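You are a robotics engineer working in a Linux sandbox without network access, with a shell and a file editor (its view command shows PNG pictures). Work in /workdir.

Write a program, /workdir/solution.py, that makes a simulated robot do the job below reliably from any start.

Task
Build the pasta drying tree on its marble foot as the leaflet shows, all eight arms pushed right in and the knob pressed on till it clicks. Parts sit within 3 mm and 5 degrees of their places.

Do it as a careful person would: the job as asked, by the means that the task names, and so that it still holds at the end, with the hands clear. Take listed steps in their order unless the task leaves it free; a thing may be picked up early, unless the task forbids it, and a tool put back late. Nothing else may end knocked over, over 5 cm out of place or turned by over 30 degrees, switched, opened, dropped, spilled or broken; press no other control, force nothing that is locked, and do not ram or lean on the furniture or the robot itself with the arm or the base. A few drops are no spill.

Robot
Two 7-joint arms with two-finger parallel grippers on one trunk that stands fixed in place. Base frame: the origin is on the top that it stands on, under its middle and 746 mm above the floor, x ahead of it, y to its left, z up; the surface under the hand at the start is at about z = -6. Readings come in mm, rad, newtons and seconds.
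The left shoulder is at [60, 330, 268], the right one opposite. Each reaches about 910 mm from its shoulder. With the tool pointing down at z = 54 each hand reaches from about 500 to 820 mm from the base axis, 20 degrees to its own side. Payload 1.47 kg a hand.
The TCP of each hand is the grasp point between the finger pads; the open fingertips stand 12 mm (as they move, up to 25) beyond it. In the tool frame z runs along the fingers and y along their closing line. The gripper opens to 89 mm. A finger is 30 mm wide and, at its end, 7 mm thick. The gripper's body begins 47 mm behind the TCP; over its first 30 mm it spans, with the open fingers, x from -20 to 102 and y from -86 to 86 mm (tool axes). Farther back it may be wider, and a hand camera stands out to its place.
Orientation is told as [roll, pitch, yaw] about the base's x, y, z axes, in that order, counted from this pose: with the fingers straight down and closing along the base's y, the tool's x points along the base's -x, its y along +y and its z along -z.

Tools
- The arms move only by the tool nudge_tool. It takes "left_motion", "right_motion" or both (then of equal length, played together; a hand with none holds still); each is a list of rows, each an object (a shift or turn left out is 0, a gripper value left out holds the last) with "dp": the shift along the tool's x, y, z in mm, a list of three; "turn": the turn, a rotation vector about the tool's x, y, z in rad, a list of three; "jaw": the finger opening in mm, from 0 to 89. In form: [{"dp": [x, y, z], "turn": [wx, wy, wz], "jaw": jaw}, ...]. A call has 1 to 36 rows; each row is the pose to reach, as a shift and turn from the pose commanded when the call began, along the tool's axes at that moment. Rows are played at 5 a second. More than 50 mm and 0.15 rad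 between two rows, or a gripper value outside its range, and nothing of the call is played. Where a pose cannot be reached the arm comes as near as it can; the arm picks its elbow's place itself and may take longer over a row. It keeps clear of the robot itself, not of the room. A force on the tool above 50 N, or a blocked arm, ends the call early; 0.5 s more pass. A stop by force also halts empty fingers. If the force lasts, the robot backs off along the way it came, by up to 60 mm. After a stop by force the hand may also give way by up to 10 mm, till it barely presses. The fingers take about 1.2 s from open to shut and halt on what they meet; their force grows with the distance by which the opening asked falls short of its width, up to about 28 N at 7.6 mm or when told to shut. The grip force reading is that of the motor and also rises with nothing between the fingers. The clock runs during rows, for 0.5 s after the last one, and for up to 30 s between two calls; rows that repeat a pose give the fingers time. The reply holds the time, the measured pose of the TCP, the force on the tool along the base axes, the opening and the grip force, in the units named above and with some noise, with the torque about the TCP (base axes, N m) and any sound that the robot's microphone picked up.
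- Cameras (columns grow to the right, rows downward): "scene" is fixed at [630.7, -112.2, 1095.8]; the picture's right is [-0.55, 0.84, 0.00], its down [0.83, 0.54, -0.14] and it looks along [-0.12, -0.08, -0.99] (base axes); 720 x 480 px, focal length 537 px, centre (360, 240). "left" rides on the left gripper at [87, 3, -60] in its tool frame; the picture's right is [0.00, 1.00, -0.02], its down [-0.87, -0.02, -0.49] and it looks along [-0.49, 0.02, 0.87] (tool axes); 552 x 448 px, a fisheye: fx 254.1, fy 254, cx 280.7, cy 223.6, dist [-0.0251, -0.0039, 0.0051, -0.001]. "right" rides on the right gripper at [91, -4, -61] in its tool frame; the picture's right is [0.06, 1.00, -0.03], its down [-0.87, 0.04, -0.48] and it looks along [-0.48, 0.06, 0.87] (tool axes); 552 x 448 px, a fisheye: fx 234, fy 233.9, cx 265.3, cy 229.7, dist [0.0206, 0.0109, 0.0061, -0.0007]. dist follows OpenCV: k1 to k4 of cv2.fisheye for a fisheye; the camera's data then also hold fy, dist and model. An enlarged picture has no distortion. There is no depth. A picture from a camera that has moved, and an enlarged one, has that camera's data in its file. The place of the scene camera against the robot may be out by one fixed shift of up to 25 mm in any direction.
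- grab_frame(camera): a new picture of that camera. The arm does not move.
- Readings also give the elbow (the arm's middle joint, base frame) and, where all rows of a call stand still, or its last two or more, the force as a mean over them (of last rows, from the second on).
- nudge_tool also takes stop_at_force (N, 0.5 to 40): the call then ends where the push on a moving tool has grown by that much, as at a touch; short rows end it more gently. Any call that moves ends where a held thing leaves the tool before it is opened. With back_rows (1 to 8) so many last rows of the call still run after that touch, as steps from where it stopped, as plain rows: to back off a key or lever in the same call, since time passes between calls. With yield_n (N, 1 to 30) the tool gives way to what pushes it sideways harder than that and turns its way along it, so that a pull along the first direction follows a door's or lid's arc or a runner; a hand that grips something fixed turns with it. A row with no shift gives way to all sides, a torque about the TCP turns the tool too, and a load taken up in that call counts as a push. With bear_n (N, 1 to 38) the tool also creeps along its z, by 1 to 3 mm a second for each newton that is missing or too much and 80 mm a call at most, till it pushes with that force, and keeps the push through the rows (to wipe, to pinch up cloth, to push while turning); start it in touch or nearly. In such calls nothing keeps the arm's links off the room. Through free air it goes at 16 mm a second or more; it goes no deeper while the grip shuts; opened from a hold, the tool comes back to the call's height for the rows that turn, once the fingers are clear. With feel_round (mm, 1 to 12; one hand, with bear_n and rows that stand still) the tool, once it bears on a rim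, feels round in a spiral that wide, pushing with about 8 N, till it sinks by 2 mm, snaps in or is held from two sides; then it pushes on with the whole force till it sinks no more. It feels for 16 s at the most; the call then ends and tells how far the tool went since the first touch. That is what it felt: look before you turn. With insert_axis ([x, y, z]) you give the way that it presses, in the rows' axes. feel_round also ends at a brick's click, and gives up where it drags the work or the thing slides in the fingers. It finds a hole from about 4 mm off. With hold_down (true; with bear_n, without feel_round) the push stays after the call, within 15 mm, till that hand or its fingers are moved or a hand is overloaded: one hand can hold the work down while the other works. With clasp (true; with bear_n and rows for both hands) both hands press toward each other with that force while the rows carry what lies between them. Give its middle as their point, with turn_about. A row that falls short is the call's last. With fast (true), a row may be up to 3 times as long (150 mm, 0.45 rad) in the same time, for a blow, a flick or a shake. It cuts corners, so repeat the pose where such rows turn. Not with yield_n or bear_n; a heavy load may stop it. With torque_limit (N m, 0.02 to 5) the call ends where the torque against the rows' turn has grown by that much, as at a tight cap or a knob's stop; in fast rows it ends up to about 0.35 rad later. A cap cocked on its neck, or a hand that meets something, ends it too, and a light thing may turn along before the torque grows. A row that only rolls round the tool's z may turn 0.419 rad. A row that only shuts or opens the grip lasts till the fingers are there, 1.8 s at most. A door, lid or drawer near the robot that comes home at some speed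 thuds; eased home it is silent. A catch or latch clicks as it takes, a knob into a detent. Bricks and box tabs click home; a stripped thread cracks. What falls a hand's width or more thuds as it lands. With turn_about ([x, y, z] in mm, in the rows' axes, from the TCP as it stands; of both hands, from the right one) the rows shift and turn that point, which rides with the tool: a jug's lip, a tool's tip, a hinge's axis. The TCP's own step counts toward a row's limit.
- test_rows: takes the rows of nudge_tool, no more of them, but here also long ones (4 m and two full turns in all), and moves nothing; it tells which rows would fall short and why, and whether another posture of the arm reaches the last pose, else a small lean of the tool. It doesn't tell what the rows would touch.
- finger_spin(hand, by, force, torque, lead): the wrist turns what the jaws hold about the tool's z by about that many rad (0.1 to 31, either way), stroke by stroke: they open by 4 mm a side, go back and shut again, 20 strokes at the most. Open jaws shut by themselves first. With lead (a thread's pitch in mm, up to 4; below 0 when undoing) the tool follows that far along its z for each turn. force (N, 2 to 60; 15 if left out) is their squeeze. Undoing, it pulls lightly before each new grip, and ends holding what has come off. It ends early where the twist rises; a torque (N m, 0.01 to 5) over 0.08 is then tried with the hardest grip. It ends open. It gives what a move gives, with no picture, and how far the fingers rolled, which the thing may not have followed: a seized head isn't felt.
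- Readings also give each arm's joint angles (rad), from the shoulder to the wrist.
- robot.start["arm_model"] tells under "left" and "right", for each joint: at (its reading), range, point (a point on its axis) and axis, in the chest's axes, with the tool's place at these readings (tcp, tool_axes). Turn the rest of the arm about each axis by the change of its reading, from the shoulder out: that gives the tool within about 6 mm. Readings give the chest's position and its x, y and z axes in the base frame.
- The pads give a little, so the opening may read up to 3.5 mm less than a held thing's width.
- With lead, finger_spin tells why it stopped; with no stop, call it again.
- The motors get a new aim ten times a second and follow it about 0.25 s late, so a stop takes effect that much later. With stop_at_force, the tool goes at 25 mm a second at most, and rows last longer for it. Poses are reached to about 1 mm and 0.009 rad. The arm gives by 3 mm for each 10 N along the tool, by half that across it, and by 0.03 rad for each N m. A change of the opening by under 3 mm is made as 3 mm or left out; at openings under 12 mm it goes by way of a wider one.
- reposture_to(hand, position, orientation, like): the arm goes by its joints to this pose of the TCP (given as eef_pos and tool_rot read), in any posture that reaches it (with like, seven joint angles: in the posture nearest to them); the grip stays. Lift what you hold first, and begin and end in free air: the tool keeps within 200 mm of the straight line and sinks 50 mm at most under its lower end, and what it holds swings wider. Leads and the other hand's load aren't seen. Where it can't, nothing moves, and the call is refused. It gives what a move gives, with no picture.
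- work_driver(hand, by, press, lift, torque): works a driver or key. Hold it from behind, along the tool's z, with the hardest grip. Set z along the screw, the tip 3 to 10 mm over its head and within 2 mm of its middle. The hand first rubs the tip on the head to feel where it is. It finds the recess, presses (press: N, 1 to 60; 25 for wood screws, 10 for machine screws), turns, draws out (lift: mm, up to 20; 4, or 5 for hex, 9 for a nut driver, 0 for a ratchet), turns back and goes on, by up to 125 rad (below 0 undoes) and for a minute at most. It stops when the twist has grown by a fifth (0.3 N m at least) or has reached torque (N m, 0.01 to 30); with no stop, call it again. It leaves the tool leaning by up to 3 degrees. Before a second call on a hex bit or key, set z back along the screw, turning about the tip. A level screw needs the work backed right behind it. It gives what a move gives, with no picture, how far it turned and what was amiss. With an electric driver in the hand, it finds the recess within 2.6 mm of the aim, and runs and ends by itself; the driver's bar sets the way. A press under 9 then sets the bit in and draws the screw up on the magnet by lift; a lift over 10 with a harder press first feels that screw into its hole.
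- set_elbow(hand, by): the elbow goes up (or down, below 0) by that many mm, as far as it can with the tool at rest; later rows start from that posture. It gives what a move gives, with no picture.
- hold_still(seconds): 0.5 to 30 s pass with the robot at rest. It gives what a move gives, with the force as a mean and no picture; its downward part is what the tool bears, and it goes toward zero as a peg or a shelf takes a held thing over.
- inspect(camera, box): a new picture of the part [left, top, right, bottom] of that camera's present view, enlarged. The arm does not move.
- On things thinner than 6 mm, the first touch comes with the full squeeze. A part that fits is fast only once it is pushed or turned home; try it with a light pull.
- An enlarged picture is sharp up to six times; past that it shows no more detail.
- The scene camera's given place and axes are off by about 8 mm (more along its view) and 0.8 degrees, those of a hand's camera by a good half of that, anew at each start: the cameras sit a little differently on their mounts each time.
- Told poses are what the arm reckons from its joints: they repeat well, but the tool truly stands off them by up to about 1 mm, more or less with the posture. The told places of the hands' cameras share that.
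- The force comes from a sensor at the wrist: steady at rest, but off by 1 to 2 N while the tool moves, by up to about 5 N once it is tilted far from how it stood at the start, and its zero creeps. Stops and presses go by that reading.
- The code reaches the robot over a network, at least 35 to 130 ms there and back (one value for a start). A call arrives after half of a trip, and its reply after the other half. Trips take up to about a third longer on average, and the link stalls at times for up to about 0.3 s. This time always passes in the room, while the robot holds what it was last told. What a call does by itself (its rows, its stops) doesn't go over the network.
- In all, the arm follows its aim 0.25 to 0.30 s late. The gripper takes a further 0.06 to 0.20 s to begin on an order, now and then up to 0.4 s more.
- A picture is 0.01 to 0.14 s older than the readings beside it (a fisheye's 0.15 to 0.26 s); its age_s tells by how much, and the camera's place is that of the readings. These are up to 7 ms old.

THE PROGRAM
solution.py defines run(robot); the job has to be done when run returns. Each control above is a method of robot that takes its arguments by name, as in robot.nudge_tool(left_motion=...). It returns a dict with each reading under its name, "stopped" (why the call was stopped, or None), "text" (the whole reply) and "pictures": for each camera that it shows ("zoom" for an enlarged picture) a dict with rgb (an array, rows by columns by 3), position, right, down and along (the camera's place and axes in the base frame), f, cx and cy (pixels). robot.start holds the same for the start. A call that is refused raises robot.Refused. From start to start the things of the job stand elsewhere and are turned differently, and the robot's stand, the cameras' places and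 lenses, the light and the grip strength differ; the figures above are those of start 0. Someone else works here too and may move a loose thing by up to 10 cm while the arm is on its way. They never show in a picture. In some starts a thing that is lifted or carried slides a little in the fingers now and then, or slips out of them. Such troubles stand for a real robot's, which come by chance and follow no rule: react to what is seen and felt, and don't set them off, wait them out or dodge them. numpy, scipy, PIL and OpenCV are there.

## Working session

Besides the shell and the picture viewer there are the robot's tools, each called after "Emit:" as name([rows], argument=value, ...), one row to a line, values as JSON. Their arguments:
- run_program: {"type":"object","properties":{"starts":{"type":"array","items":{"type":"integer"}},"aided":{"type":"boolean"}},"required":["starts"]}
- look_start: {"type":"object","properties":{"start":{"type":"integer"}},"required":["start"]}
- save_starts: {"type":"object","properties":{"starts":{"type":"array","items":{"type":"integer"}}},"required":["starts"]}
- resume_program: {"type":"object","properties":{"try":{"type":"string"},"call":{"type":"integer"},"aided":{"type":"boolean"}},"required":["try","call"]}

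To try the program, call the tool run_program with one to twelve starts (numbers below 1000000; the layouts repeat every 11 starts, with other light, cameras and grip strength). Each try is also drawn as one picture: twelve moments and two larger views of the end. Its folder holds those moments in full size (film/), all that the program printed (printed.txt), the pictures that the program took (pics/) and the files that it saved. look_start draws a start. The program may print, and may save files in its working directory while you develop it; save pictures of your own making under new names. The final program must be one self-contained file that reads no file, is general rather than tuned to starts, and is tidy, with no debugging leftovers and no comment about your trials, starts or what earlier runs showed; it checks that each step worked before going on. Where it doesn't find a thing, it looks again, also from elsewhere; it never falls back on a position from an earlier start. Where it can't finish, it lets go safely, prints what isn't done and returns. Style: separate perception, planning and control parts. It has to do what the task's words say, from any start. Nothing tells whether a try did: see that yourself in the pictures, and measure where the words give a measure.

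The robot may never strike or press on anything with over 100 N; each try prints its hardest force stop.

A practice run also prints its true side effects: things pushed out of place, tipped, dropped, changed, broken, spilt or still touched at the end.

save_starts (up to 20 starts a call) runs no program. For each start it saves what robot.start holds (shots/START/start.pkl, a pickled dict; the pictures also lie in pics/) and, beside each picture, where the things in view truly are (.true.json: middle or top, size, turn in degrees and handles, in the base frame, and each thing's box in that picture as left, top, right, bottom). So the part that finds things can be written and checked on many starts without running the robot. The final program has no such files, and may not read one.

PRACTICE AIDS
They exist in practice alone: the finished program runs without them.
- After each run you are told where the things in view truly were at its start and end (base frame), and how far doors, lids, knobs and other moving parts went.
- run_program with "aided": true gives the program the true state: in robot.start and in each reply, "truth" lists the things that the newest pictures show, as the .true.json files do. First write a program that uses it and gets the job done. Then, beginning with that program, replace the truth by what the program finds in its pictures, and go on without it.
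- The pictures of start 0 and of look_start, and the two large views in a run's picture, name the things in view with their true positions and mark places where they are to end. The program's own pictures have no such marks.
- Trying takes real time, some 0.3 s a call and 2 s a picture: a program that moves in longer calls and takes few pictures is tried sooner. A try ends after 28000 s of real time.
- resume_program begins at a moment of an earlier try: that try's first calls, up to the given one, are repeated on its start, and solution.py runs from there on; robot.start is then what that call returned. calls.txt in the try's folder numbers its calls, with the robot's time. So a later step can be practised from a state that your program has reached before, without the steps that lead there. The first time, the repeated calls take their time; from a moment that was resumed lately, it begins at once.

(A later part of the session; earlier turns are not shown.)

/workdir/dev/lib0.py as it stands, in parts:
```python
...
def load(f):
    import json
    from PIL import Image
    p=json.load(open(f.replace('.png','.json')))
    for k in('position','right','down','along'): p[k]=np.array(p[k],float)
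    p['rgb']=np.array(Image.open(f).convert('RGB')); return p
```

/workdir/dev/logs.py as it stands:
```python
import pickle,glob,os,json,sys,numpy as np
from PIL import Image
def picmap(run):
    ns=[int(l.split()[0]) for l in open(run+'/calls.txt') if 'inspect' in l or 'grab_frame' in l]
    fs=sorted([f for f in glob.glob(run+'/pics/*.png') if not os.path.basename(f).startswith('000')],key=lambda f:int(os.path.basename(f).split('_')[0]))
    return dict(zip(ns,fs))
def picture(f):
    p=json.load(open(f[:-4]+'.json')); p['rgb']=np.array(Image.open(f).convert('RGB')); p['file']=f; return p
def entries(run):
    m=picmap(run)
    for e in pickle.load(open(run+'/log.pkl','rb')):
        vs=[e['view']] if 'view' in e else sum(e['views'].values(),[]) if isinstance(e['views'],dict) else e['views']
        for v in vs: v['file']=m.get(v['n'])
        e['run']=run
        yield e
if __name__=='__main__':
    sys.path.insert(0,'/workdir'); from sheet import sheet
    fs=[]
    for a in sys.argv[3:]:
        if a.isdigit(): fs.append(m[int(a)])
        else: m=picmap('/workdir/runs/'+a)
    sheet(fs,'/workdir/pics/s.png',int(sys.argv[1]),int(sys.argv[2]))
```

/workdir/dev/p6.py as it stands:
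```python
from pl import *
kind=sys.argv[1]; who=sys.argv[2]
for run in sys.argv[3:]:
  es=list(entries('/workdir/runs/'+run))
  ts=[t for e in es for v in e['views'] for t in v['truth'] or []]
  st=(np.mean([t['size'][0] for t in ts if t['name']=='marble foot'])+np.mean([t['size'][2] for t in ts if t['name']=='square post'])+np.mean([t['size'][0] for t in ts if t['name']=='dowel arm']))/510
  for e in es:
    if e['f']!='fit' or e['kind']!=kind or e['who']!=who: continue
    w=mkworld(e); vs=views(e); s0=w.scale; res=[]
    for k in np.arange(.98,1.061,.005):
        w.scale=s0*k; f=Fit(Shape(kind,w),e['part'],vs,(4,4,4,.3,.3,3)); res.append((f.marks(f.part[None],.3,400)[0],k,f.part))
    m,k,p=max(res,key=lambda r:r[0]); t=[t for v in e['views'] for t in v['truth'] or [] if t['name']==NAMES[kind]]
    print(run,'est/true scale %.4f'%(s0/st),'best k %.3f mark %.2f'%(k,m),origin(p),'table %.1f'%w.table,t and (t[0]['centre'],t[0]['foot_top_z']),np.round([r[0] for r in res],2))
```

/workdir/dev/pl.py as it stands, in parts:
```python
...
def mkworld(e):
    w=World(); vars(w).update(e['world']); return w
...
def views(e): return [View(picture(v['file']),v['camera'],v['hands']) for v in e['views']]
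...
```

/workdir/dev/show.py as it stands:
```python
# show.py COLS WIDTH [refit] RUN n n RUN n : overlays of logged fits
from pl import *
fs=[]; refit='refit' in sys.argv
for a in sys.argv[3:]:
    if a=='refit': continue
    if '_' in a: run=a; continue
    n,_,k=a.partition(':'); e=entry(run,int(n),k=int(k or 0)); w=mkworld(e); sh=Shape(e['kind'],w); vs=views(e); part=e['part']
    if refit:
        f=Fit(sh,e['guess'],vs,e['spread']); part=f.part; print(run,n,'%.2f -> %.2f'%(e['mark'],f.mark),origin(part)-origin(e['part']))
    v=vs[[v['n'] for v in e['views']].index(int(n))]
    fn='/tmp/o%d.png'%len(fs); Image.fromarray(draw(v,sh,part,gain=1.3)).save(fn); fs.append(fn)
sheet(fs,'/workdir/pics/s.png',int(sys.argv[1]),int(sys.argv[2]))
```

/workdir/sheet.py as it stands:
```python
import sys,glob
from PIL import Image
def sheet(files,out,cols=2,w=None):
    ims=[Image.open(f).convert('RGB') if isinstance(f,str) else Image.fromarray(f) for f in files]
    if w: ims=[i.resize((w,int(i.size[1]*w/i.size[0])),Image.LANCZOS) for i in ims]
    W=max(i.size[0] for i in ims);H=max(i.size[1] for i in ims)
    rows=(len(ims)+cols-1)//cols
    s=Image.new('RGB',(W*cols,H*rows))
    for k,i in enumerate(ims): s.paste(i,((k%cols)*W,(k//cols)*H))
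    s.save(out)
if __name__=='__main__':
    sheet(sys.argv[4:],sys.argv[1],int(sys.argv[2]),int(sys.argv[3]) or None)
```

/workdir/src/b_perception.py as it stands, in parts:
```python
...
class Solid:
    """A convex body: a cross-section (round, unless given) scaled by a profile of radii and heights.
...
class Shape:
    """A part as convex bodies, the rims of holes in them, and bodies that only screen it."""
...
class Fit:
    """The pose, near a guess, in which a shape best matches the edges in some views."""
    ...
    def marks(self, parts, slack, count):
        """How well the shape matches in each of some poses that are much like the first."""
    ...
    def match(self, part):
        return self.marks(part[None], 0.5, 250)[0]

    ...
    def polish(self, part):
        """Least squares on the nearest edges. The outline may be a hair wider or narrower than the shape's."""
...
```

```bash
cd /workdir && sed -n '/## the_knob/,/ 664 /p' runs/028_start0/printed.txt | cut -c1-260; grep -h "heard" runs/028_*/printed.txt | cut -c1-250 | head; grep "see_head" runs/028_start0/printed.txt | cut -c1-170
```

```text
## the_knob call 640 t 987.8 real 1611
   . 641 park rep r 990.2 [ 429.8 -356.   370.1] F [ 0.2 -0.4  0.1] M [0.06, 0.03, 0.01] o 49.6 dq 0.00 
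   . 642 close_in rep l 992.4 [383.1  51.6 189.2] F [ 0.4  0.1 -0.4] M [-0.02, 0.07, 0.01] o 0.0 dq 0.03 
   . 643 close_in rep l 994.5 [416.7 108.8 121.3] F [-0.3  0.3 -0.5] M [-0.04, -0.03, 0.01] o 0.0 dq 0.02 
   . 644 close_in nud l 996.8 [417.2 108.2 121.4] F [ 0.   0.1 -0.3] M [-0.01, 0.03, 0.01] o 56.0  
   . 645 locate nud l 998.4 [389.   60.6 121.3] F [ 0.4  0.2 -0.3] M [-0.07, 0.1, 0.01] o 56.0  
   . 647 locate nud l 1000.2 [416.6 108.3 121.2] F [ 0.5  0.5 -0.6] M [-0.03, 0.07, 0.0] o 56.0  
  fit locate knob n [646, 648] mark 0.56 at [420.1 104.4  -5.7] moved [ 3.4 -3.7 -0.7] [ 0.3 -0.  -0.8] err [-0.9  0.3  0.2] yaw -92.6 tilt 0.3/0
  fit   colour 0.50 True
   . 649 take nud l 1002.4 [419.6 104.8  59.8] F [ 0.8  0.1 -1.1] M [-0.05, 0.1, 0.01] o 50.0  
   . 650 grasp nud l 1006.1 [419.9 104.3  22.5] F [ 0.7  0.  -0.4] M [-0.03, 0.12, 0.0] o 50.0  
   . 651 grasp nud l 1007.9 [419.9 104.3  22.6] F [ 0.7  0.1 -0.2] M [-0.04, 0.12, 0.0] o 26.4  
   . 652 take nud l 1010.6 [419.8 104.7  60.5] F [ 0.3  0.3 -0.8] M [-0.05, 0.07, -0.01] o 26.4  
   . 653 take nud l 1012.6 [420.1 104.3 121. ] F [ 0.1  0.1 -0.5] M [-0.02, 0.05, 0.0] o 26.4  
   . 654 bring rep l 1014.2 [414.5 -51.2 266.1] F [ 0.5  0.5 -0.6] M [-0.08, 0.09, -0.01] o 26.4 dq 0.02 
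   . 655 bring rep l 1015.5 [ 317.9 -195.1  296.2] F [ 0.4  0.  -0.4] M [0.0, 0.05, 0.01] o 26.4 dq 0.03 
   . 656 bring nud l 1016.8 [ 317.6 -194.9  295.7] F [ 0.5  0.1 -0.8] M [-0.06, 0.08, 0.0] o 26.4  
  fit see_head head n [657] mark 0.62 at [ 318.7 -196.2  154.2] moved [ 0.7 -0.7  0.2] [-0.1 -0.2  2.5] err [ 0.6 -0.2  0.9] yaw -0.3 tilt 0.2/0
  fit check_hold knob n [658] mark 0.83 at [ 316.5 -192.6  266.3] moved [-2.6 -0.1  1.2] [1.3 1.4 0.1] err [-1.4  1.9 -0.9] yaw -72.4 tilt 2.1/0
   . 659 aim_load nud l 1019.3 [ 318.9 -197.6  263. ] F [ 0.6  0.1 -0.8] M [-0.01, 0.08, 0.01] o 26.4  
   . 660 lower nud l 1022.4 [ 320.  -199.4  251.6] F [ 0.9 -0.1  9.8] M [0.01, 0.12, 0.01] o 26.4  
    knob short 4.653077842605654
   . 661 let_go nud l 1024.5 [ 320.  -199.5  251.6] F [ 0.7  0.4 -0.8] M [-0.07, 0.14, 0.01] o 50.0  
   . 662 let_go nud l 1026.1 [ 318.2 -195.8  283.5] F [ 0.7  0.5 -0.5] M [-0.01, 0.14, 0.01] o 50.0  
   . 663 set_knob nud l 1028.4 [ 318.2 -195.8  283.3] F [ 0.7  0.2 -0.5] M [-0.03, 0.14, 0.01] o 0.0  
   . 664 set_knob nud l 1030.8 [ 319.3 -197.6  274.5] F [ 0.6  1.5 10.8] M [-0.03, 0.15, -0.01] o 0.0  
  fit see_head head n [142] mark 0.74 at [ 323.7 -185.   153.9] moved [ 0.5 -0.2  1.2] [0.1 0.1 0.1] err [-0.4 -0.   0.7] yaw 0.2 tilt 0.2/0
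  fit see_head head n [184] mark 0.74 at [ 323.8 -185.1  153.9] moved [ 0.  -0.1 -0.1] [-0.3 -0.2  0.1] err [-0.3  0.1  0.6] yaw 0.3 tilt 0.3/0
  fit see_head head n [188] mark 0.74 at [ 323.7 -184.5  153.7] moved [-0.1  0.6 -0.2] [0.  0.  0.1] err [-0.4  0.7  0.5] yaw 0.4 tilt 0.3/0
  fit see_head head n [249] mark 0.70 at [ 324.3 -187.9  154.1] moved [ 0.2 -1.9 -0. ] [0.4 0.5 4.8] err [-0.8  0.1  0.9] yaw -1.1 tilt 0.1/0
  fit see_head head n [253] mark 0.62 at [ 323.8 -188.2  153.6] moved [-0.4 -0.3 -0.5] [ 0.1  0.1 -0.1] err [-1.3 -0.2  0.4] yaw -1.2 tilt 0.2/0
  fit see_head head n [311] mark 0.64 at [ 323.4 -191.8  153.9] moved [-0.2 -2.6  1.2] [-0.7 -0.   4.4] err [-0.4  0.2  0.7] yaw -0.8 tilt 0.3/0
  fit see_head head n [315] mark 0.65 at [ 323.9 -192.1  153.6] moved [ 0.4 -0.3 -0.3] [ 0.  -0.1 -0.3] err [ 0.  -0.   0.4] yaw -1.1 tilt 0.3/0
  fit see_head head n [374] mark 0.71 at [ 320.3 -192.7  154.1] moved [-2.7 -0.4  0.8] [0.2 0.1 4.4] err [-0.8  0.4  0.8] yaw -1.2 tilt 0.2/0
  fit see_head head n [378] mark 0.61 at [ 320.2 -192.5  153.7] moved [-0.1  0.2 -0.4] [-0.1  0.1 -0.1] err [-0.9  0.5  0.5] yaw -1.3 tilt 0.2/0
  fit see_head head n [422] mark 0.73 at [ 320.7 -193.5  153.8] moved [ 0.6 -1.1  0.1] [ 0.2 -0.1  1.9] err [-0.3  0.6  0.6] yaw -0.3 tilt 0.3/0
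  fit see_head head n [426] mark 0.70 at [ 320.7 -193.1  153.6] moved [-0.1  0.4 -0.2] [0.1 0.  0.1] err [-0.4  0.1  0.4] yaw -0.2 tilt 0.4/0
  fit see_head head n [477] mark 0.67 at [ 321.5 -193.6  154. ] moved [ 0.8 -0.5  0.4] [-0.4  0.2  0.3] err [0.3 0.4 0.8] yaw 0.1 tilt 0.2/0
  fit see_head head n [481] mark 0.70 at [ 321.  -193.8  153.6] moved [-0.5 -0.2 -0.4] [-0.1 -0.   0.1] err [-0.1  0.1  0.4] yaw 0.1 tilt 0.2/0
  fit see_head head n [540] mark 0.66 at [ 318.3 -196.   153.8] moved [-2.1 -1.9  1. ] [-0.2 -0.   4.9] err [-0.8 -0.   0.6] yaw -0.3 tilt 0.2/0
  fit see_head head n [544] mark 0.58 at [ 318.4 -196.   153.6] moved [ 0.1  0.  -0.2] [0.1 0.1 0. ] err [-0.7  0.1  0.4] yaw -0.3 tilt 0.1/0
  fit see_head head n [603] mark 0.61 at [ 318.  -196.1  154.1] moved [-0.4 -0.1  0.4] [0.1 0.1 1.4] err [-1.1  0.   0.9] yaw -0.9 tilt 0.2/0
  fit see_head head n [607] mark 0.52 at [ 318.  -195.6  153.9] moved [-0.1  0.5 -0.1] [0.1 0.2 0. ] err [-1.2  0.7  0.7] yaw -0.8 tilt 0.4/0
  fit see_head head n [657] mark 0.62 at [ 318.7 -196.2  154.2] moved [ 0.7 -0.7  0.2] [-0.1 -0.2  2.5] err [ 0.6 -0.2  0.9] yaw -0.3 tilt 0.2/0
```

View /workdir/runs/028_start0/film.png

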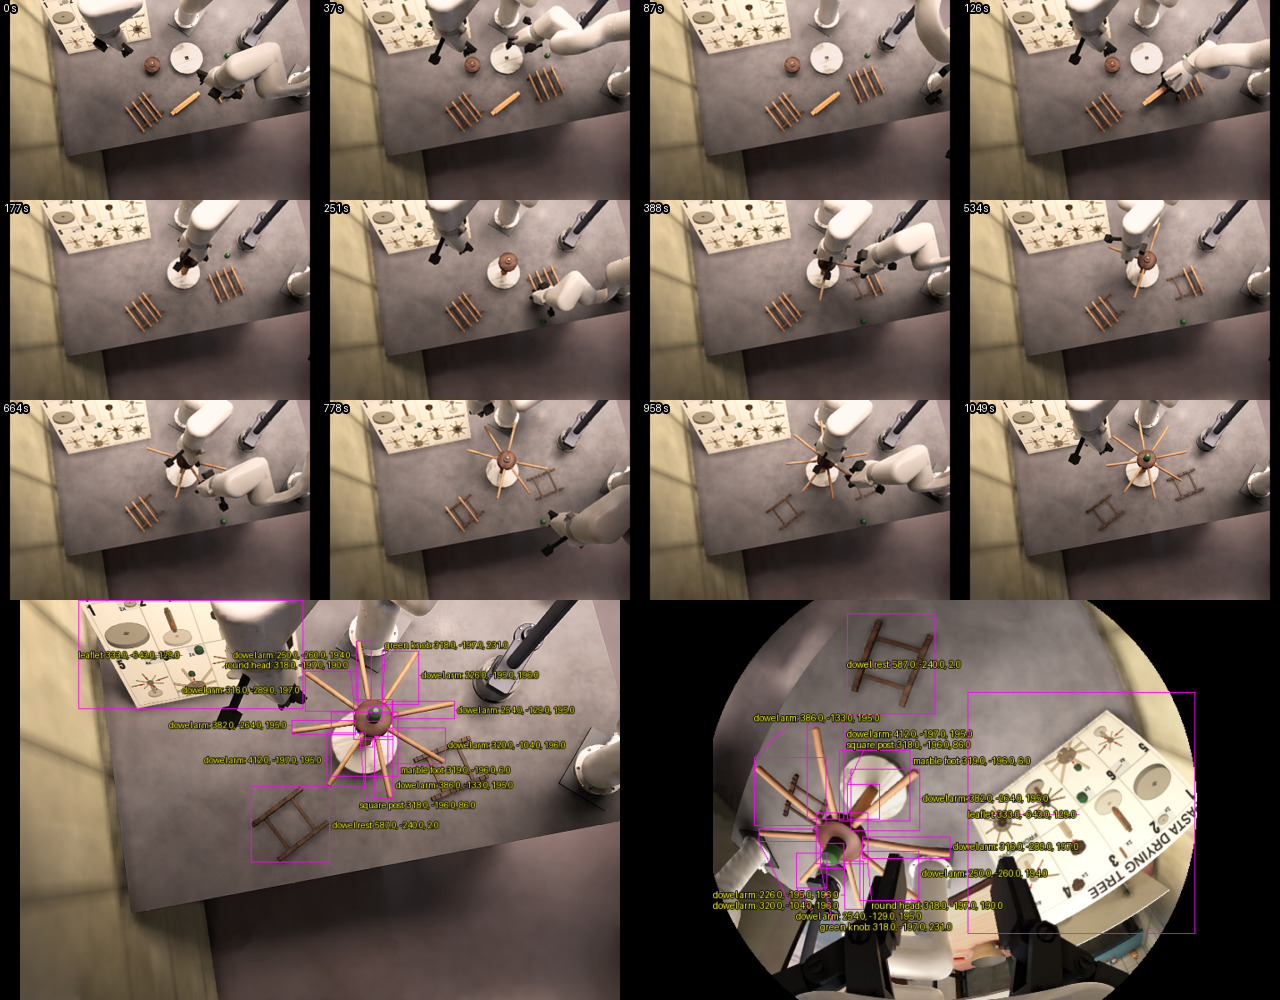

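```bash
cd /workdir && cat > dev/end.py <<'E'
import pickle,sys,numpy as np
np.set_printoptions(precision=1,suppress=True,linewidth=200)
def wrap(a,p): return (a+p/2)%p-p/2
for run in sys.argv[1:]:
    e=pickle.load(open(run+'/log.pkl','rb'))[-1]
    if e['f']!='end': continue
    T=list({(t['name'],tuple(np.round(np.array(t['centre'])/6))):t for t in e['truth']}.values()); s=e['world']['scale']
    g=lambda n:[t for t in T if t['name']==n]
    if not g('round head') or not g('marble foot'): print(run,'?'); continue
    h=g('round head')[0]; f=g('marble foot')[0]; c=np.array(h['centre'])
    print(run[-11:],'s %.3f'%s,'head',c-f['centre'],h['foot_top_z'],'tilt',h['tilt'],'yaw',wrap(h['yaw']-f['yaw'],45),'post',[(wrap(p['yaw']-f['yaw'],90),p['tilt']) for p in g('square post')],'knob',[(np.array(k['centre'])-c-[0,0,42.1*s],k['foot_top_z'],k['tilt']) for k in g('green knob') if k['centre'][2]>100])
    o=[]
    for d in g('dowel arm'):
        v=np.array(d['centre'])-c
        if v[2]<-50: continue
        a=np.degrees(np.arctan2(v[1],v[0])); r=np.hypot(*v[:2])
        o.append('(r%+.1f t%+.1f z%+.0f a%+.0f e%.0f)'%(r-97.2*s,np.radians(wrap(a-f['yaw'],45))*r,v[2]-6.4*s,wrap(d['yaw']-f['yaw'],45),np.degrees((np.diff(d['foot_top_z'])[0]-11*s)/160/s)))
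    print('    ',*o)
E
python3 dev/end.py runs/028_*; grep -B3 -A14 "knob short" runs/023_start6/printed.txt | cut -c1-200; ls runs/028_start0/pics | tail -6
```

```text
/028_start0 s 0.955 head [ -1.  -1. 184.] [153.0, 227.0] tilt 0 yaw 1.0 post [(0.0, 0)] knob [(array([0. , 0. , 0.8]), [218.0, 245.0], 0)]
     (r-0.9 t-0.4 z+1 a-1 e7) (r-0.9 t-0.4 z-0 a+0 e6) (r+0.1 t-0.4 z-0 a+0 e5) (r+0.5 t-1.2 z-1 a-1 e5) (r-0.2 t-1.9 z-2 a-1 e4) (r-0.2 t-0.5 z-1 a-1 e5) (r+0.5 t-1.2 z-1 a-1 e5) (r+1.1 t+1.6 z-1 a+1 e5)
/028_start1 s 0.961 head [  0.   0. 184.] [151.0, 225.0] tilt 0 yaw -1.0 post [(-1.0, 180)] knob []
    
028_start10 s 0.961 head [  0.   0. 184.] [154.0, 229.0] tilt 0 yaw -3.0 post [(-1.0, 0)] knob []
     (r-0.7 t-7.8 z+1 a-5 e6) (r+0.6 t-7.3 z-1 a-5 e5) (r+0.6 t-7.3 z+1 a-4 e6) (r-0.1 t-4.4 z-0 a-3 e5) (r+0.6 t-8.5 z-1 a-5 e4) (r+0.2 t-7.6 z-0 a-5 e6) (r-0.8 t-7.9 z-1 a-5 e5)
/028_start2 s 0.932 head [  0.   0. 179.] [149.0, 221.0] tilt 0 yaw 4.0 post [(2.0, 180)] knob []
     (r+0.0 t+8.2 z+0 a+6 e6) (r+0.0 t+8.2 z+0 a+6 e6) (r+0.1 t+8.3 z+0 a+6 e6) (r+0.1 t+8.3 z-2 a+6 e5) (r+0.1 t+8.3 z-1 a+6 e5) (r-0.4 t+7.4 z+0 a+5 e6) (r+0.0 t+8.2 z-1 a+6 e5)
/028_start3 s 1.038 head [-155. -195.   27.] [-9.0, 71.0] tilt 0 yaw 11.0 post [(0.0, 180)] knob []
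     (r+138.5 t+74.1 z-29 a+7 e-0) (r+112.5 t-68.0 z-29 a+7 e-0) (r+98.1 t-23.8 z-29 a+7 e-0) (r+91.7 t+19.6 z-29 a+7 e-0) (r+439.8 t+92.7 z-29 a-21 e-0) (r+464.8 t+133.9 z-29 a-21 e-0) (r+490.7 t+175.9 z-29 a-21 e-0) (r+518.5 t+218.4 z-29 a-21 e-0)
/028_start4 s 1.057 head [  0.  -1. 203.] [171.0, 253.0] tilt 0 yaw 1.0 post [(1.0, 0)] knob []
     (r-0.3 t+4.6 z-3 a+3 e4) (r+0.9 t+3.9 z-2 a+3 e5) (r-0.6 t+1.5 z-1 a+0 e6) (r+0.2 t-1.4 z-2 a-1 e5) (r+0.0 t+1.9 z-2 a+1 e5) (r-0.9 t+2.4 z+0 a+2 e7)
/028_start7 s 0.947 head [  1.   0. 182.] [154.0, 228.0] tilt 0 yaw -2.0 post [(-1.0, 0)] knob []
     (r-0.3 t-5.8 z-0 a-4 e6) (r+0.2 t-3.7 z-1 a-2 e5) (r-0.5 t-5.2 z-1 a-4 e5) (r+0.3 t-4.2 z-1 a-3 e5) (r-0.5 t-5.2 z-2 a-4 e4) (r+0.3 t-4.2 z-0 a-3 e6) (r-0.5 t-3.0 z-0 a-2 e6)
/028_start8 s 1.000 head [  0.   0. 191.] [158.0, 235.0] tilt 0 yaw 1.0 post [(0.0, 0)] knob []
     (r-0.0 t-0.1 z+1 a+0 e6) (r-0.4 t+1.3 z-1 a+1 e5) (r-0.0 t-1.3 z-2 a-1 e4) (r+0.1 t+1.9 z-1 a+1 e4) (r-0.0 t-1.3 z-2 a-1 e4) (r-0.4 t+3.8 z-1 a+3 e5) (r-0.3 t+3.5 z-0 a+2 e5)
734_scene.json
734_scene.png
735_left.json
735_left.png
736_right.json
736_right.png
```

```bash
cd /workdir && grep -l "snap" runs/*/printed.txt; grep -h -B4 -A4 "snap" runs/023_start6/printed.txt | cut -c1-200; tail -22 runs/028_start0/calls.txt | cut -c1-200; grep -h "feed\|press " runs/028_start4/printed.txt | head -60 | cut -c1-100 | paste - - -
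```

```text
runs/018_start2/printed.txt
runs/023_start6/printed.txt
   . 574 lower nud l 891.5 [ 413.9 -123.1  255.9] F [-0.6  0.5 10.2] M [0.08, -0.01, -0.03] o 28.0  
   . 575 let_go nud l 893.7 [ 413.7 -123.1  256. ] F [-0.3 -0.5  0.2] M [0.1, -0.04, -0.04] o 49.5  
   . 576 let_go nud l 895.3 [ 413.2 -122.2  294.5] F [-0.3 -0.1  0.1] M [0.03, -0.04, -0.04] o 49.5  
   . 577 set_knob nud l 897.3 [ 413.2 -122.2  294.5] F [-0.3 -0.2  0. ] M [0.02, -0.03, -0.05] o 0.0  
   . 578 set_knob nud l 902.5 [ 415.1 -123.4  280.2] F [-1.   0.9 18.8] M [0.13, 0.0, -0.04] o 0.0  ['heard: snap']
   . 579 set_knob nud l 904.9 [ 413.1 -121.9  330.4] F [-0.2 -0.3 -0.2] M [0.07, -0.03, -0.04] o 0.0  
## clear_hands call 579 t 904.9 real 1389
   . 580 park rep l 906.4 [470.7 169.8 370.7] F [-0.3 -0.3  0. ] M [0.04, -0.05, -0.04] o 0.0 dq 0.02 
   . 581 park rep l 907.8 [359.1 380.2 345.2] F [-0.5 -0.3  0. ] M [0.04, -0.07, -0.03] o 0.0 dq 0.01 
657 1016.9 s inspect
658 1017.4 s inspect
659 1019.3 s nudge_tool
660 1022.4 s nudge_tool
661 1024.5 s nudge_tool
662 1026.1 s nudge_tool
663 1028.4 s nudge_tool
664 1030.8 s nudge_tool
665 1032.3 s nudge_tool
666 1033.7 s nudge_tool
667 1035.2 s nudge_tool
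668 1036.6 s nudge_tool
669 1038.1 s nudge_tool
670 1039.3 s nudge_tool
671 1040.6 s nudge_tool
672 1043.4 s nudge_tool
673 1044.8 s reposture_to
674 1046.2 s reposture_to
675 1048.3 s reposture_to
676 1048.4 s grab_frame
677 1048.5 s grab_frame
678 1048.6 s grab_frame
   . 165 feed nud l 229.0 [279.4 175.2 241.6] F [ 0.5  0.2 -0.2] M [0.01, 0.05, -0.03] o 11.5  	    feed [0.1 6.1] [-0.   0.1 -0.5]	   . 166 feed nud l 230.6 [277.7 172.2 241.8] F [2.2 4.3 0.5] M [0.09, 0.03, -0.07] o 11.5  
    feed [4.6 8.1] [-0.5  0.3 -0.2]	   . 167 feed nud l 232.2 [276.  169.8 242. ] F [4.9 9.7 2. ] M [0.07, 0.06, -0.1] o 11.5  	    feed [10.6  9.4] [-0.8  0.3  0.6]
   . 168 feed nud l 233.5 [275.9 169.  242.4] F [ 7.2 14.3  2.8] M [0.15, 0.05, -0.14] o 11.5  	    feed [15.9  9.5] [-1.   0.5  0.9]	   . 169 feed nud l 235.1 [277.5 172.4 241.7] F [ 1.9  2.7 -0.1] M [0.06, -0.06, 0.01] o 11.5  
    press [20.7 15. ] [ 0.1 -0.  -0.4] 6.4	    press [26.2 10.1] [ 0.1 -0.  -0.3] 5.6	    press [26.1  2.1] [ 0.1 -0.1 -0.1] 4.8
    press [34.3 -1.9] [-0.1  0.1  0. ] 4.5	    press [43.2 -2. ] [-0.3  0.3 -0.6] 5.9	    press [43.6 -2.3] [ 0.2  0.1 -1.4] 5.3
   . 218 feed nud l 308.7 [ 81.2 119.4 242.4] F [0.3 0.2 0.1] M [-0.06, 0.05, -0.03] o 11.5  	    feed [0.3 5.7] [-0.1 -0.2  0.4]	   . 219 feed nud l 310.2 [ 84.6 117.3 242.3] F [-3.4  2.2  0.6] M [-0.04, 0.03, -0.04] o 11.5  
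    feed [4.5 7.9] [-0.1 -0.3  0.4]	   . 220 feed nud l 311.8 [ 87.8 115.5 242.5] F [-8.   5.3  2.3] M [-0.04, 0.06, 0.0] o 11.5  	    feed [10.1  9. ] [0.2 0.1 1.4]
   . 221 feed nud l 313.2 [ 89.9 114.6 242.1] F [-9.   5.3  1.9] M [0.0, 0.09, -0.03] o 11.5  	    feed [11.1 11. ] [-0.  -0.3  1. ]	   . 222 feed nud l 314.6 [ 91.8 113.5 242.3] F [-8.6  5.   1. ] M [0.07, 0.21, -0.03] o 11.5  
    feed [10.4 13.2] [-0.2 -0.3  0.2]	   . 223 feed nud l 315.9 [ 92.7 112.3 242. ] F [-8.3  6.2  1.3] M [0.02, 0.2, 0.03] o 11.5  	    feed [10.8 14.5] [0.4 0.7 0.4]
   . 224 feed nud l 317.3 [ 90.2 114.1 241.6] F [-3.2  1.7 -0.8] M [0.05, 0.19, -0.06] o 11.5  	    press [10.   9.7] [-0.   0.  -0.4] 0.7	    press [10.3  2.1] [ 0.1  0.2 -0.2] 0.3
    press [18.3 -1.4] [ 0.1  0.2 -0.1] 1.4	    press [31.6 -1.2] [ 0.1  0.1 -0. ] 1.3	    press [40.8 -1.5] [-0.   0.  -0.2] 1.7
    press [41.3 -2.4] [-0.   0.2 -1.6] 0.4	    press [44.8 -2.2] [ 0.   0.2 -0.7] 0.7	    press [42.5 -2.2] [-0.1 -0.  -1.5] 0.4
   . 282 feed nud r 403.9 [322.7 -41.4 240.7] F [ 0.7  0.5 -1.6] M [-0.09, -0.04, -0.05] o 11.5  	    feed [0.7 5.8] [ 0.4  0.4 -0.6]	   . 283 feed nud r 405.6 [320.6 -39.6 240.7] F [ 3.6 -2.5  0.2] M [-0.07, 0.04, 0.09] o 11.5  
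    feed [5.  7.8] [-0.1  0.   0.8]	   . 284 feed nud r 407.1 [320.  -38.6 241.3] F [ 8.1 -6.9  0.8] M [-0.15, -0.02, 0.16] o 11.5  	    feed [11.3  7.3] [-0.5 -0.5  0.6]
   . 285 feed nud r 408.5 [319.  -38.1 241.7] F [10.2 -8.6  1.2] M [-0.17, -0.08, 0.15] o 11.5  	    feed [14.   7.7] [-0.5 -0.5  0.7]	   . 286 feed nud r 410.1 [320.3 -39.3 240.8] F [ 3.7 -2.2 -0.5] M [-0.1, -0.04, -0.02] o 11.5  
    press [18.9 16.4] [ 0.  -0.  -0.3] 4.4	    press [26.8 14.6] [-0.2 -0.3 -0.1] 5.4	    press [26.8  7. ] [-0.2 -0.3 -0.2] 4.3
    press [33.6  2.5] [0.4 0.5 0.1] 5.7	    press [35.6 -1.7] [ 0.5  0.6 -0.1] 4.5	    press [41.3 -1.8] [ 0.6  0.7 -0.2] 3.8
    press [43.8 -2.1] [ 0.5  0.7 -0. ] 4.5	   . 350 feed nud r 505.3 [237.4 -80.9 242.1] F [-1.2  0.5 -1. ] M [-0.07, -0.01, 0.1] o 12.0  	    feed [0.1 6.6] [-0.9 -0.2 -0. ]
   . 351 feed nud r 506.9 [236.4 -78.1 241.7] F [ 0.1 -3.6 -0.3] M [-0.11, -0.04, 0.04] o 12.0  	    feed [4.4 8.2] [-0.5 -0.1  0.1]	   . 352 feed nud r 508.5 [236.2 -75.6 240.6] F [ 1.  -9.7  0.4] M [-0.24, -0.06, 0.13] o 12.0  
    feed [10.6  9.3] [-0.9 -0.2  0.3]	   . 353 feed nud r 509.8 [235.5 -75.1 240.1] F [  1.7 -13.3   0.6] M [-0.37, -0.11, 0.09] o 12.0  	    feed [14.3  9.4] [-1.  -0.2 -0. ]
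```

```bash
cd /workdir/dev; export OMP_NUM_THREADS=1 OPENBLAS_NUM_THREADS=1; sed -i 's/np.arange(.98,1.061,.005)/np.arange(.98,1.071,.01)/' p6.py; (python3 p6.py knob locate 028_start{0,1,2,8,10} > /tmp/a.txt & python3 p6.py head locate 028_start{0,2,4,7,8,10} >/tmp/b.txt; wait); cat /tmp/a.txt /tmp/b.txt; python3 show.py 4 500 028_start0 149 151 160 658 646 648 64 87
```

```text
028_start0 est/true scale 0.9986 best k 0.980 mark 0.79 [124.66 -48.03  -4.46] table -5.0 ([125.0, -48.0, 8.0], [-6.0, 22.0]) [0.79 0.69 0.38 0.18 0.14 0.35 0.39 0.34 0.35 0.32]
028_start0 est/true scale 0.9986 best k 0.980 mark 0.58 [420.13 104.5   -5.52] table -5.0 ([421.0, 104.0, 8.0], [-6.0, 22.0]) [0.58 0.58 0.41 0.23 0.22 0.21 0.36 0.33 0.28 0.27]
028_start1 est/true scale 0.9999 best k 0.980 mark 0.60 [289.74 -31.17  -8.18] table -8.5 ([289.0, -32.0, 5.0], [-9.0, 19.0]) [0.6  0.57 0.4  0.3  0.37 0.34 0.25 0.22 0.22 0.26]
028_start2 est/true scale 1.0005 best k 0.980 mark 0.78 [ 181.39 -157.55   -6.44] table -6.1 ([182.0, -158.0, 8.0], [-6.0, 21.0]) [0.78 0.74 0.41 0.36 0.29 0.25 0.15 0.18 0.2  0.22]
028_start8 est/true scale 0.9995 best k 0.980 mark 0.76 [195.08 220.22  -8.03] table -8.8 ([195.0, 220.0, 6.0], [-8.0, 21.0]) [0.76 0.5  0.18 0.19 0.23 0.22 0.32 0.31 0.29 0.29]
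028_start8 est/true scale 0.9995 best k 0.980 mark 0.75 [194.62 220.04  -9.16] table -8.8 ([195.0, 220.0, 6.0], [-8.0, 21.0]) [0.75 0.66 0.32 0.14 0.23 0.22 0.22 0.31 0.31 0.29]
028_start10 est/true scale 0.9977 best k 0.990 mark 0.56 [ 113.57 -165.98   -6.23] table -5.5 ([114.0, -166.0, 8.0], [-6.0, 22.0]) [0.56 0.56 0.45 0.28 0.15 0.18 0.21 0.22 0.2  0.17]
028_start0 est/true scale 0.9986 best k 1.000 mark 0.72 [ 377.14 -332.81   -4.83] table -5.0 ([377.0, -333.0, 31.0], [-6.0, 68.0]) [0.39 0.6  0.72 0.6  0.43 0.32 0.26 0.23 0.41 0.17]
028_start2 est/true scale 1.0005 best k 1.000 mark 0.79 [ 484.88 -317.65   -6.02] table -6.1 ([484.0, -317.0, 30.0], [-6.0, 66.0]) [0.38 0.59 0.79 0.7  0.5  0.38 0.29 0.26 0.22 0.2 ]
028_start4 est/true scale 1.0000 best k 1.000 mark 0.75 [  31.34 -130.24   -4.02] table -4.3 ([32.0, -130.0, 36.0], [-5.0, 77.0]) [0.47 0.65 0.75 0.7  0.54 0.42 0.38 0.34 0.34 0.43]
028_start7 est/true scale 0.9984 best k 1.000 mark 0.76 [ 416.88 -338.96   -2.55] table -2.8 ([416.0, -339.0, 34.0], [-3.0, 70.0]) [0.41 0.63 0.76 0.59 0.41 0.35 0.29 0.26 0.45 0.44]
028_start8 est/true scale 0.9995 best k 0.990 mark 0.73 [  85.69 -129.19   -6.54] table -8.8 ([85.0, -130.0, 31.0], [-8.0, 69.0]) [0.6  0.73 0.72 0.59 0.48 0.41 0.44 0.44 0.44 0.44]
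028_start8 est/true scale 0.9995 best k 1.000 mark 0.75 [  85.28 -129.78   -8.24] table -8.8 ([85.0, -130.0, 31.0], [-8.0, 69.0]) [0.62 0.75 0.75 0.62 0.47 0.39 0.39 0.31 0.26 0.25]
028_start10 est/true scale 0.9977 best k 1.010 mark 0.72 [ 332.56 -390.41   -7.46] table -5.5 ([333.0, -391.0, 32.0], [-6.0, 69.0]) [0.33 0.48 0.71 0.72 0.51 0.36 0.3  0.24 0.32 0.42]
```

View /workdir/pics/s.png

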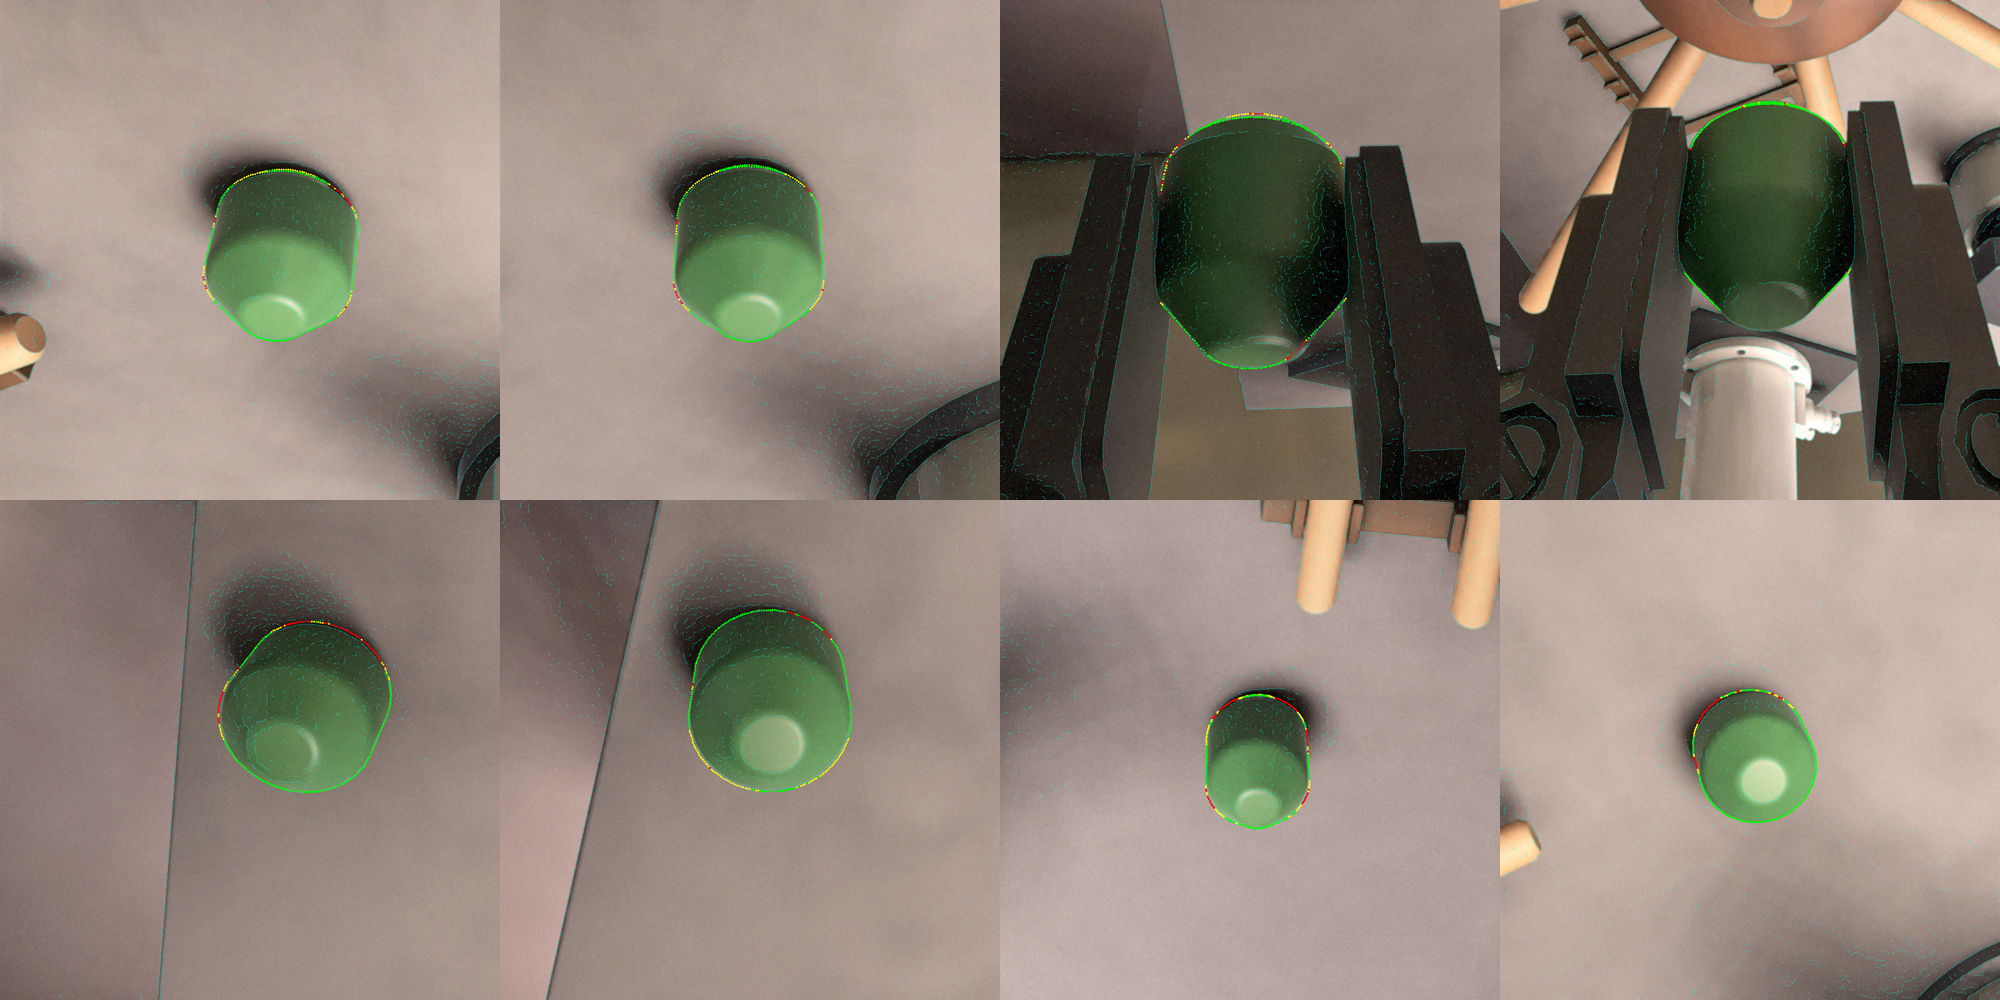

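```bash
cd /workdir/dev; export OMP_NUM_THREADS=1 OPENBLAS_NUM_THREADS=1; cat > p7.py <<'E'
from pl import *
kind=sys.argv[1]
def build(P,w):
    sh=Shape(kind,w); size=np.diag([w.scale]*3+[1]); g=P.get
    if kind=='knob': sh.solids=[Solid([(g('r0'),0),(g('r'),g('z0')),(g('r'),g('z1')),(g('r2'),g('z2')),(g('r3'),g('z3'))],size,rims=[1])]
    if kind=='dowel': sh.solids=[Solid([(g('r0'),-g('l')),(g('r'),-g('l')+g('c')),(g('r'),g('l')-g('c')),(g('r0'),g('l'))],size)]
    return sh
P={'knob':dict(r0=11.2,r=13.7,z0=3.3,z1=19,r2=12.8,z2=21,r3=6.1,z3=28.6),'dowel':dict(r0=4,r=5.5,c=2,l=80)}[kind]
data=[]
for run in sys.argv[2:]:
  for e in entries('/workdir/runs/'+run):
    if e['f']=='fit' and e['kind']==kind and e['who']=='locate' and e['mark']>.3:
        w=mkworld(e); data.append((w,Fit(build(P,w),e['part'],views(e),(2,2,1,.3,.3,2))))
data=data[::max(1,len(data)//10)]
def score(P):
    t=0
    for w,f in data: f.shape=build(P,w); t+=f.marks(f.polish(f.part)[None],.45,500)[0]
    return t/len(data)
b=score(P); print(b)
for step in(.4,.2,.1):
    for k in P:
        for d in(step,-step):
            moved=False
            while True:
                Q=dict(P); Q[k]+=d*(.4 if k=='r' else 1); s=score(Q)
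                if s>b+3e-4: P=Q; b=s; moved=True
                else: break
            if moved: break
    print(round(b,3),{k:round(v,2) for k,v in P.items()},flush=True)
E
cat > stat.py <<'E'
import re,sys,collections,numpy as np
np.set_printoptions(precision=2,suppress=True,linewidth=200)
R=collections.defaultdict(list)
for run in sys.argv[1:]:
    for l in open(run+'/printed.txt'):
        m=re.match(r'  fit (\S+) (\S+) n (\[.*?\]) mark (\S+) at \[(.*?)\] moved \[(.*?)\] \[(.*?)\] ?(?:err \[(.*?)\] yaw (\S+))?',l)
        if m: R[m[1],m[2]].append((float(m[4]),np.array(m[8].split(),float) if m[8] else np.full(3,np.nan),float(m[9] or 'nan'),run.split('start')[1]+m[3],np.array(m[6].split(),float),np.array(m[7].split(),float)))
for k,v in sorted(R.items()):
    ok=[x for x in v if not np.linalg.norm(x[1])>22]; no=[x for x in v if np.linalg.norm(x[1])>22]
    if not ok: continue
    e=np.array([np.linalg.norm(x[1]) for x in ok]); mk=np.array([x[0] for x in ok])
    print(k,len(ok),'mark med %.2f'%np.median(mk),'low',[(x[0],x[3]) for x in sorted(ok,key=lambda x:x[0])[:3]],'| err med %.1f max %.1f'%(np.nanmedian(e),np.nanmax(e)),ok[np.nanargmax(e)][3] if not np.isnan(e).all() else '','dz %.1f'%np.nanmedian([x[1][2] for x in ok]),'moved',np.median([x[4] for x in ok],0),'| false max',max([(x[0],x[3]) for x in no],default=''))
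E
mv stat.py fstat.py; (python3 p7.py knob 028_start{0,1,2,8,10} > /tmp/a.txt & python3 p7.py dowel 028_start{0,2,4,7,8,10} >/tmp/b.txt; wait); cat /tmp/a.txt /tmp/b.txt; cd ..; python3 dev/fstat.py runs/028_*
```

```text
0.7853597874881378
0.831 {'r0': 11.2, 'r': 13.86, 'z0': 3.3, 'z1': 18.6, 'r2': 12.8, 'z2': 21, 'r3': 6.1, 'z3': 28.6}
0.833 {'r0': 11.2, 'r': 13.86, 'z0': 3.5, 'z1': 18.6, 'r2': 12.8, 'z2': 21.2, 'r3': 6.1, 'z3': 28.6}
0.834 {'r0': 11.2, 'r': 13.86, 'z0': 3.5, 'z1': 18.6, 'r2': 12.8, 'z2': 21.1, 'r3': 6.1, 'z3': 28.6}
0.8070061313221362
0.817 {'r0': 4, 'r': 5.34, 'c': 2, 'l': 80}
0.827 {'r0': 4, 'r': 5.42, 'c': 2, 'l': 79.8}
0.827 {'r0': 4, 'r': 5.42, 'c': 2, 'l': 79.8}
('calibrate', 'foot') 69 mark med 0.89 low [(0.77, '1[32]'), (0.77, '1[36]'), (0.77, '1[50]')] | err med 10.9 max 21.8 2[31] dz -2.0 moved [ 0.3 -2.3 -2.2] | false max (0.95, '10[28]')
('check_hold', 'dowel') 42 mark med 0.88 low [(0.7, '0[596]'), (0.72, '0[303]'), (0.75, '0[469]')] | err med 1.2 max 2.2 8[417] dz -0.2 moved [-0.5  0.   0.5] | false max 
('check_hold', 'head') 11 mark med 0.77 low [(0.66, '0[130]'), (0.66, '0[135]'), (0.73, '8[131]')] | err med 0.9 max 1.7 8[131] dz -0.1 moved [-0.4  0.   0. ] | false max 
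('check_hold', 'knob') 6 mark med 0.86 low [(0.65, '0[160]'), (0.78, '10[166]'), (0.83, '0[658]')] | err med 2.8 max 3.9 8[165] dz -1.5 moved [-2.75  0.25  1.45] | false max 
('check_hold', 'post') 38 mark med 0.83 low [(0.76, '3[117]'), (0.78, '3[122]'), (0.78, '4[88]')] | err med 1.8 max 2.7 3[117] dz -0.9 moved [0. 0. 0.] | false max 
('collect', 'dowel') 67 mark med 0.76 low [(0.52, '3[63]'), (0.53, '8[63]'), (0.56, '3[100]')] | err med 4.7 max 11.9 3[68] dz -3.0 moved [ 0.8 -1.9  0. ] | false max (0.62, '0[83]')
('collect', 'foot') 4 mark med 0.82 low [(0.75, '1[22]'), (0.81, '0[20]'), (0.84, '3[11]')] | err med 17.4 max 21.3 1[22] dz -5.9 moved [ 1.    0.65 -7.4 ] | false max (0.95, '10[20]')
('collect', 'head') 8 mark med 0.76 low [(0.66, '1[64]'), (0.69, '4[59]'), (0.7, '3[59]')] | err med 3.2 max 4.6 3[59] dz -0.3 moved [-1.15 -5.85 -0.6 ] | false max (0.12, '7[66]')
('collect', 'knob') 14 mark med 0.58 low [(0.35, '7[67]'), (0.39, '0[64]'), (0.39, '10[66]')] | err med 2.5 max 4.9 3[60] dz -0.2 moved [-4.6  -4.05 -0.3 ] | false max 
('collect', 'post') 8 mark med 0.76 low [(0.57, '0[63]'), (0.65, '7[65]'), (0.71, '1[63]')] | err med 1.8 max 3.1 7[65] dz -0.6 moved [-0.9  -2.05 -0.85] | false max 
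('locate', 'dowel') 70 mark med 0.85 low [(0.6, '2[191, 193]'), (0.7, '0[169, 171]'), (0.72, '0[358, 360]')] | err med 0.9 max 3.1 2[191, 193] dz 0.3 moved [0.   0.1  1.45] | false max (0.15, '0[574, 576]')
('locate', 'head') 8 mark med 0.73 low [(0.66, '1[145, 147]'), (0.71, '10[128, 130]'), (0.72, '0[118, 120]')] | err med 1.0 max 1.2 1[145, 147] dz -0.2 moved [ 0.15 -2.2   0.45] | false max 
('locate', 'knob') 7 mark med 0.57 low [(0.38, '8[144, 146]'), (0.53, '8[155, 157]'), (0.56, '0[646, 648]')] | err med 1.0 max 1.4 2[169, 171] dz 0.0 moved [-0.4 -1.3 -0.1] | false max 
('locate', 'post') 8 mark med 0.85 low [(0.76, '3[105, 107]'), (0.81, '10[92, 94]'), (0.82, '7[91, 93]')] | err med 1.4 max 1.8 8[79, 81] dz -0.4 moved [-0.1  -0.85  0.1 ] | false max 
('see_head', 'head') 93 mark med 0.70 low [(0.52, '0[607]'), (0.55, '4[343]'), (0.56, '8[541]')] | err med 0.7 max 1.6 0[607] dz -0.2 moved [ 0.  -0.1  0. ] | false max 
('set_head', 'post') 7 mark med 0.79 low [(0.72, '7[163]'), (0.77, '10[140]'), (0.78, '1[156]')] | err med 0.7 max 1.6 8[130] dz -0.5 moved [ 1.   0.5 -0.8] | false max 
('set_post', 'foot') 8 mark med 0.95 low [(0.94, '10[105]'), (0.94, '3[116]'), (0.95, '7[102]')] | err med 0.9 max 1.7 0[104] dz 0.3 moved [ 0.   -0.25  0.3 ] | false max 
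('sight_dowel', 'dowel') 43 mark med 0.87 low [(0.76, '0[546, 548]'), (0.76, '7[322, 324]'), (0.77, '0[317, 319]')] | err med 1.1 max 3.1 7[312, 314] dz 0.1 moved [ 0.5 -0.1 -0.4] | false max 
```

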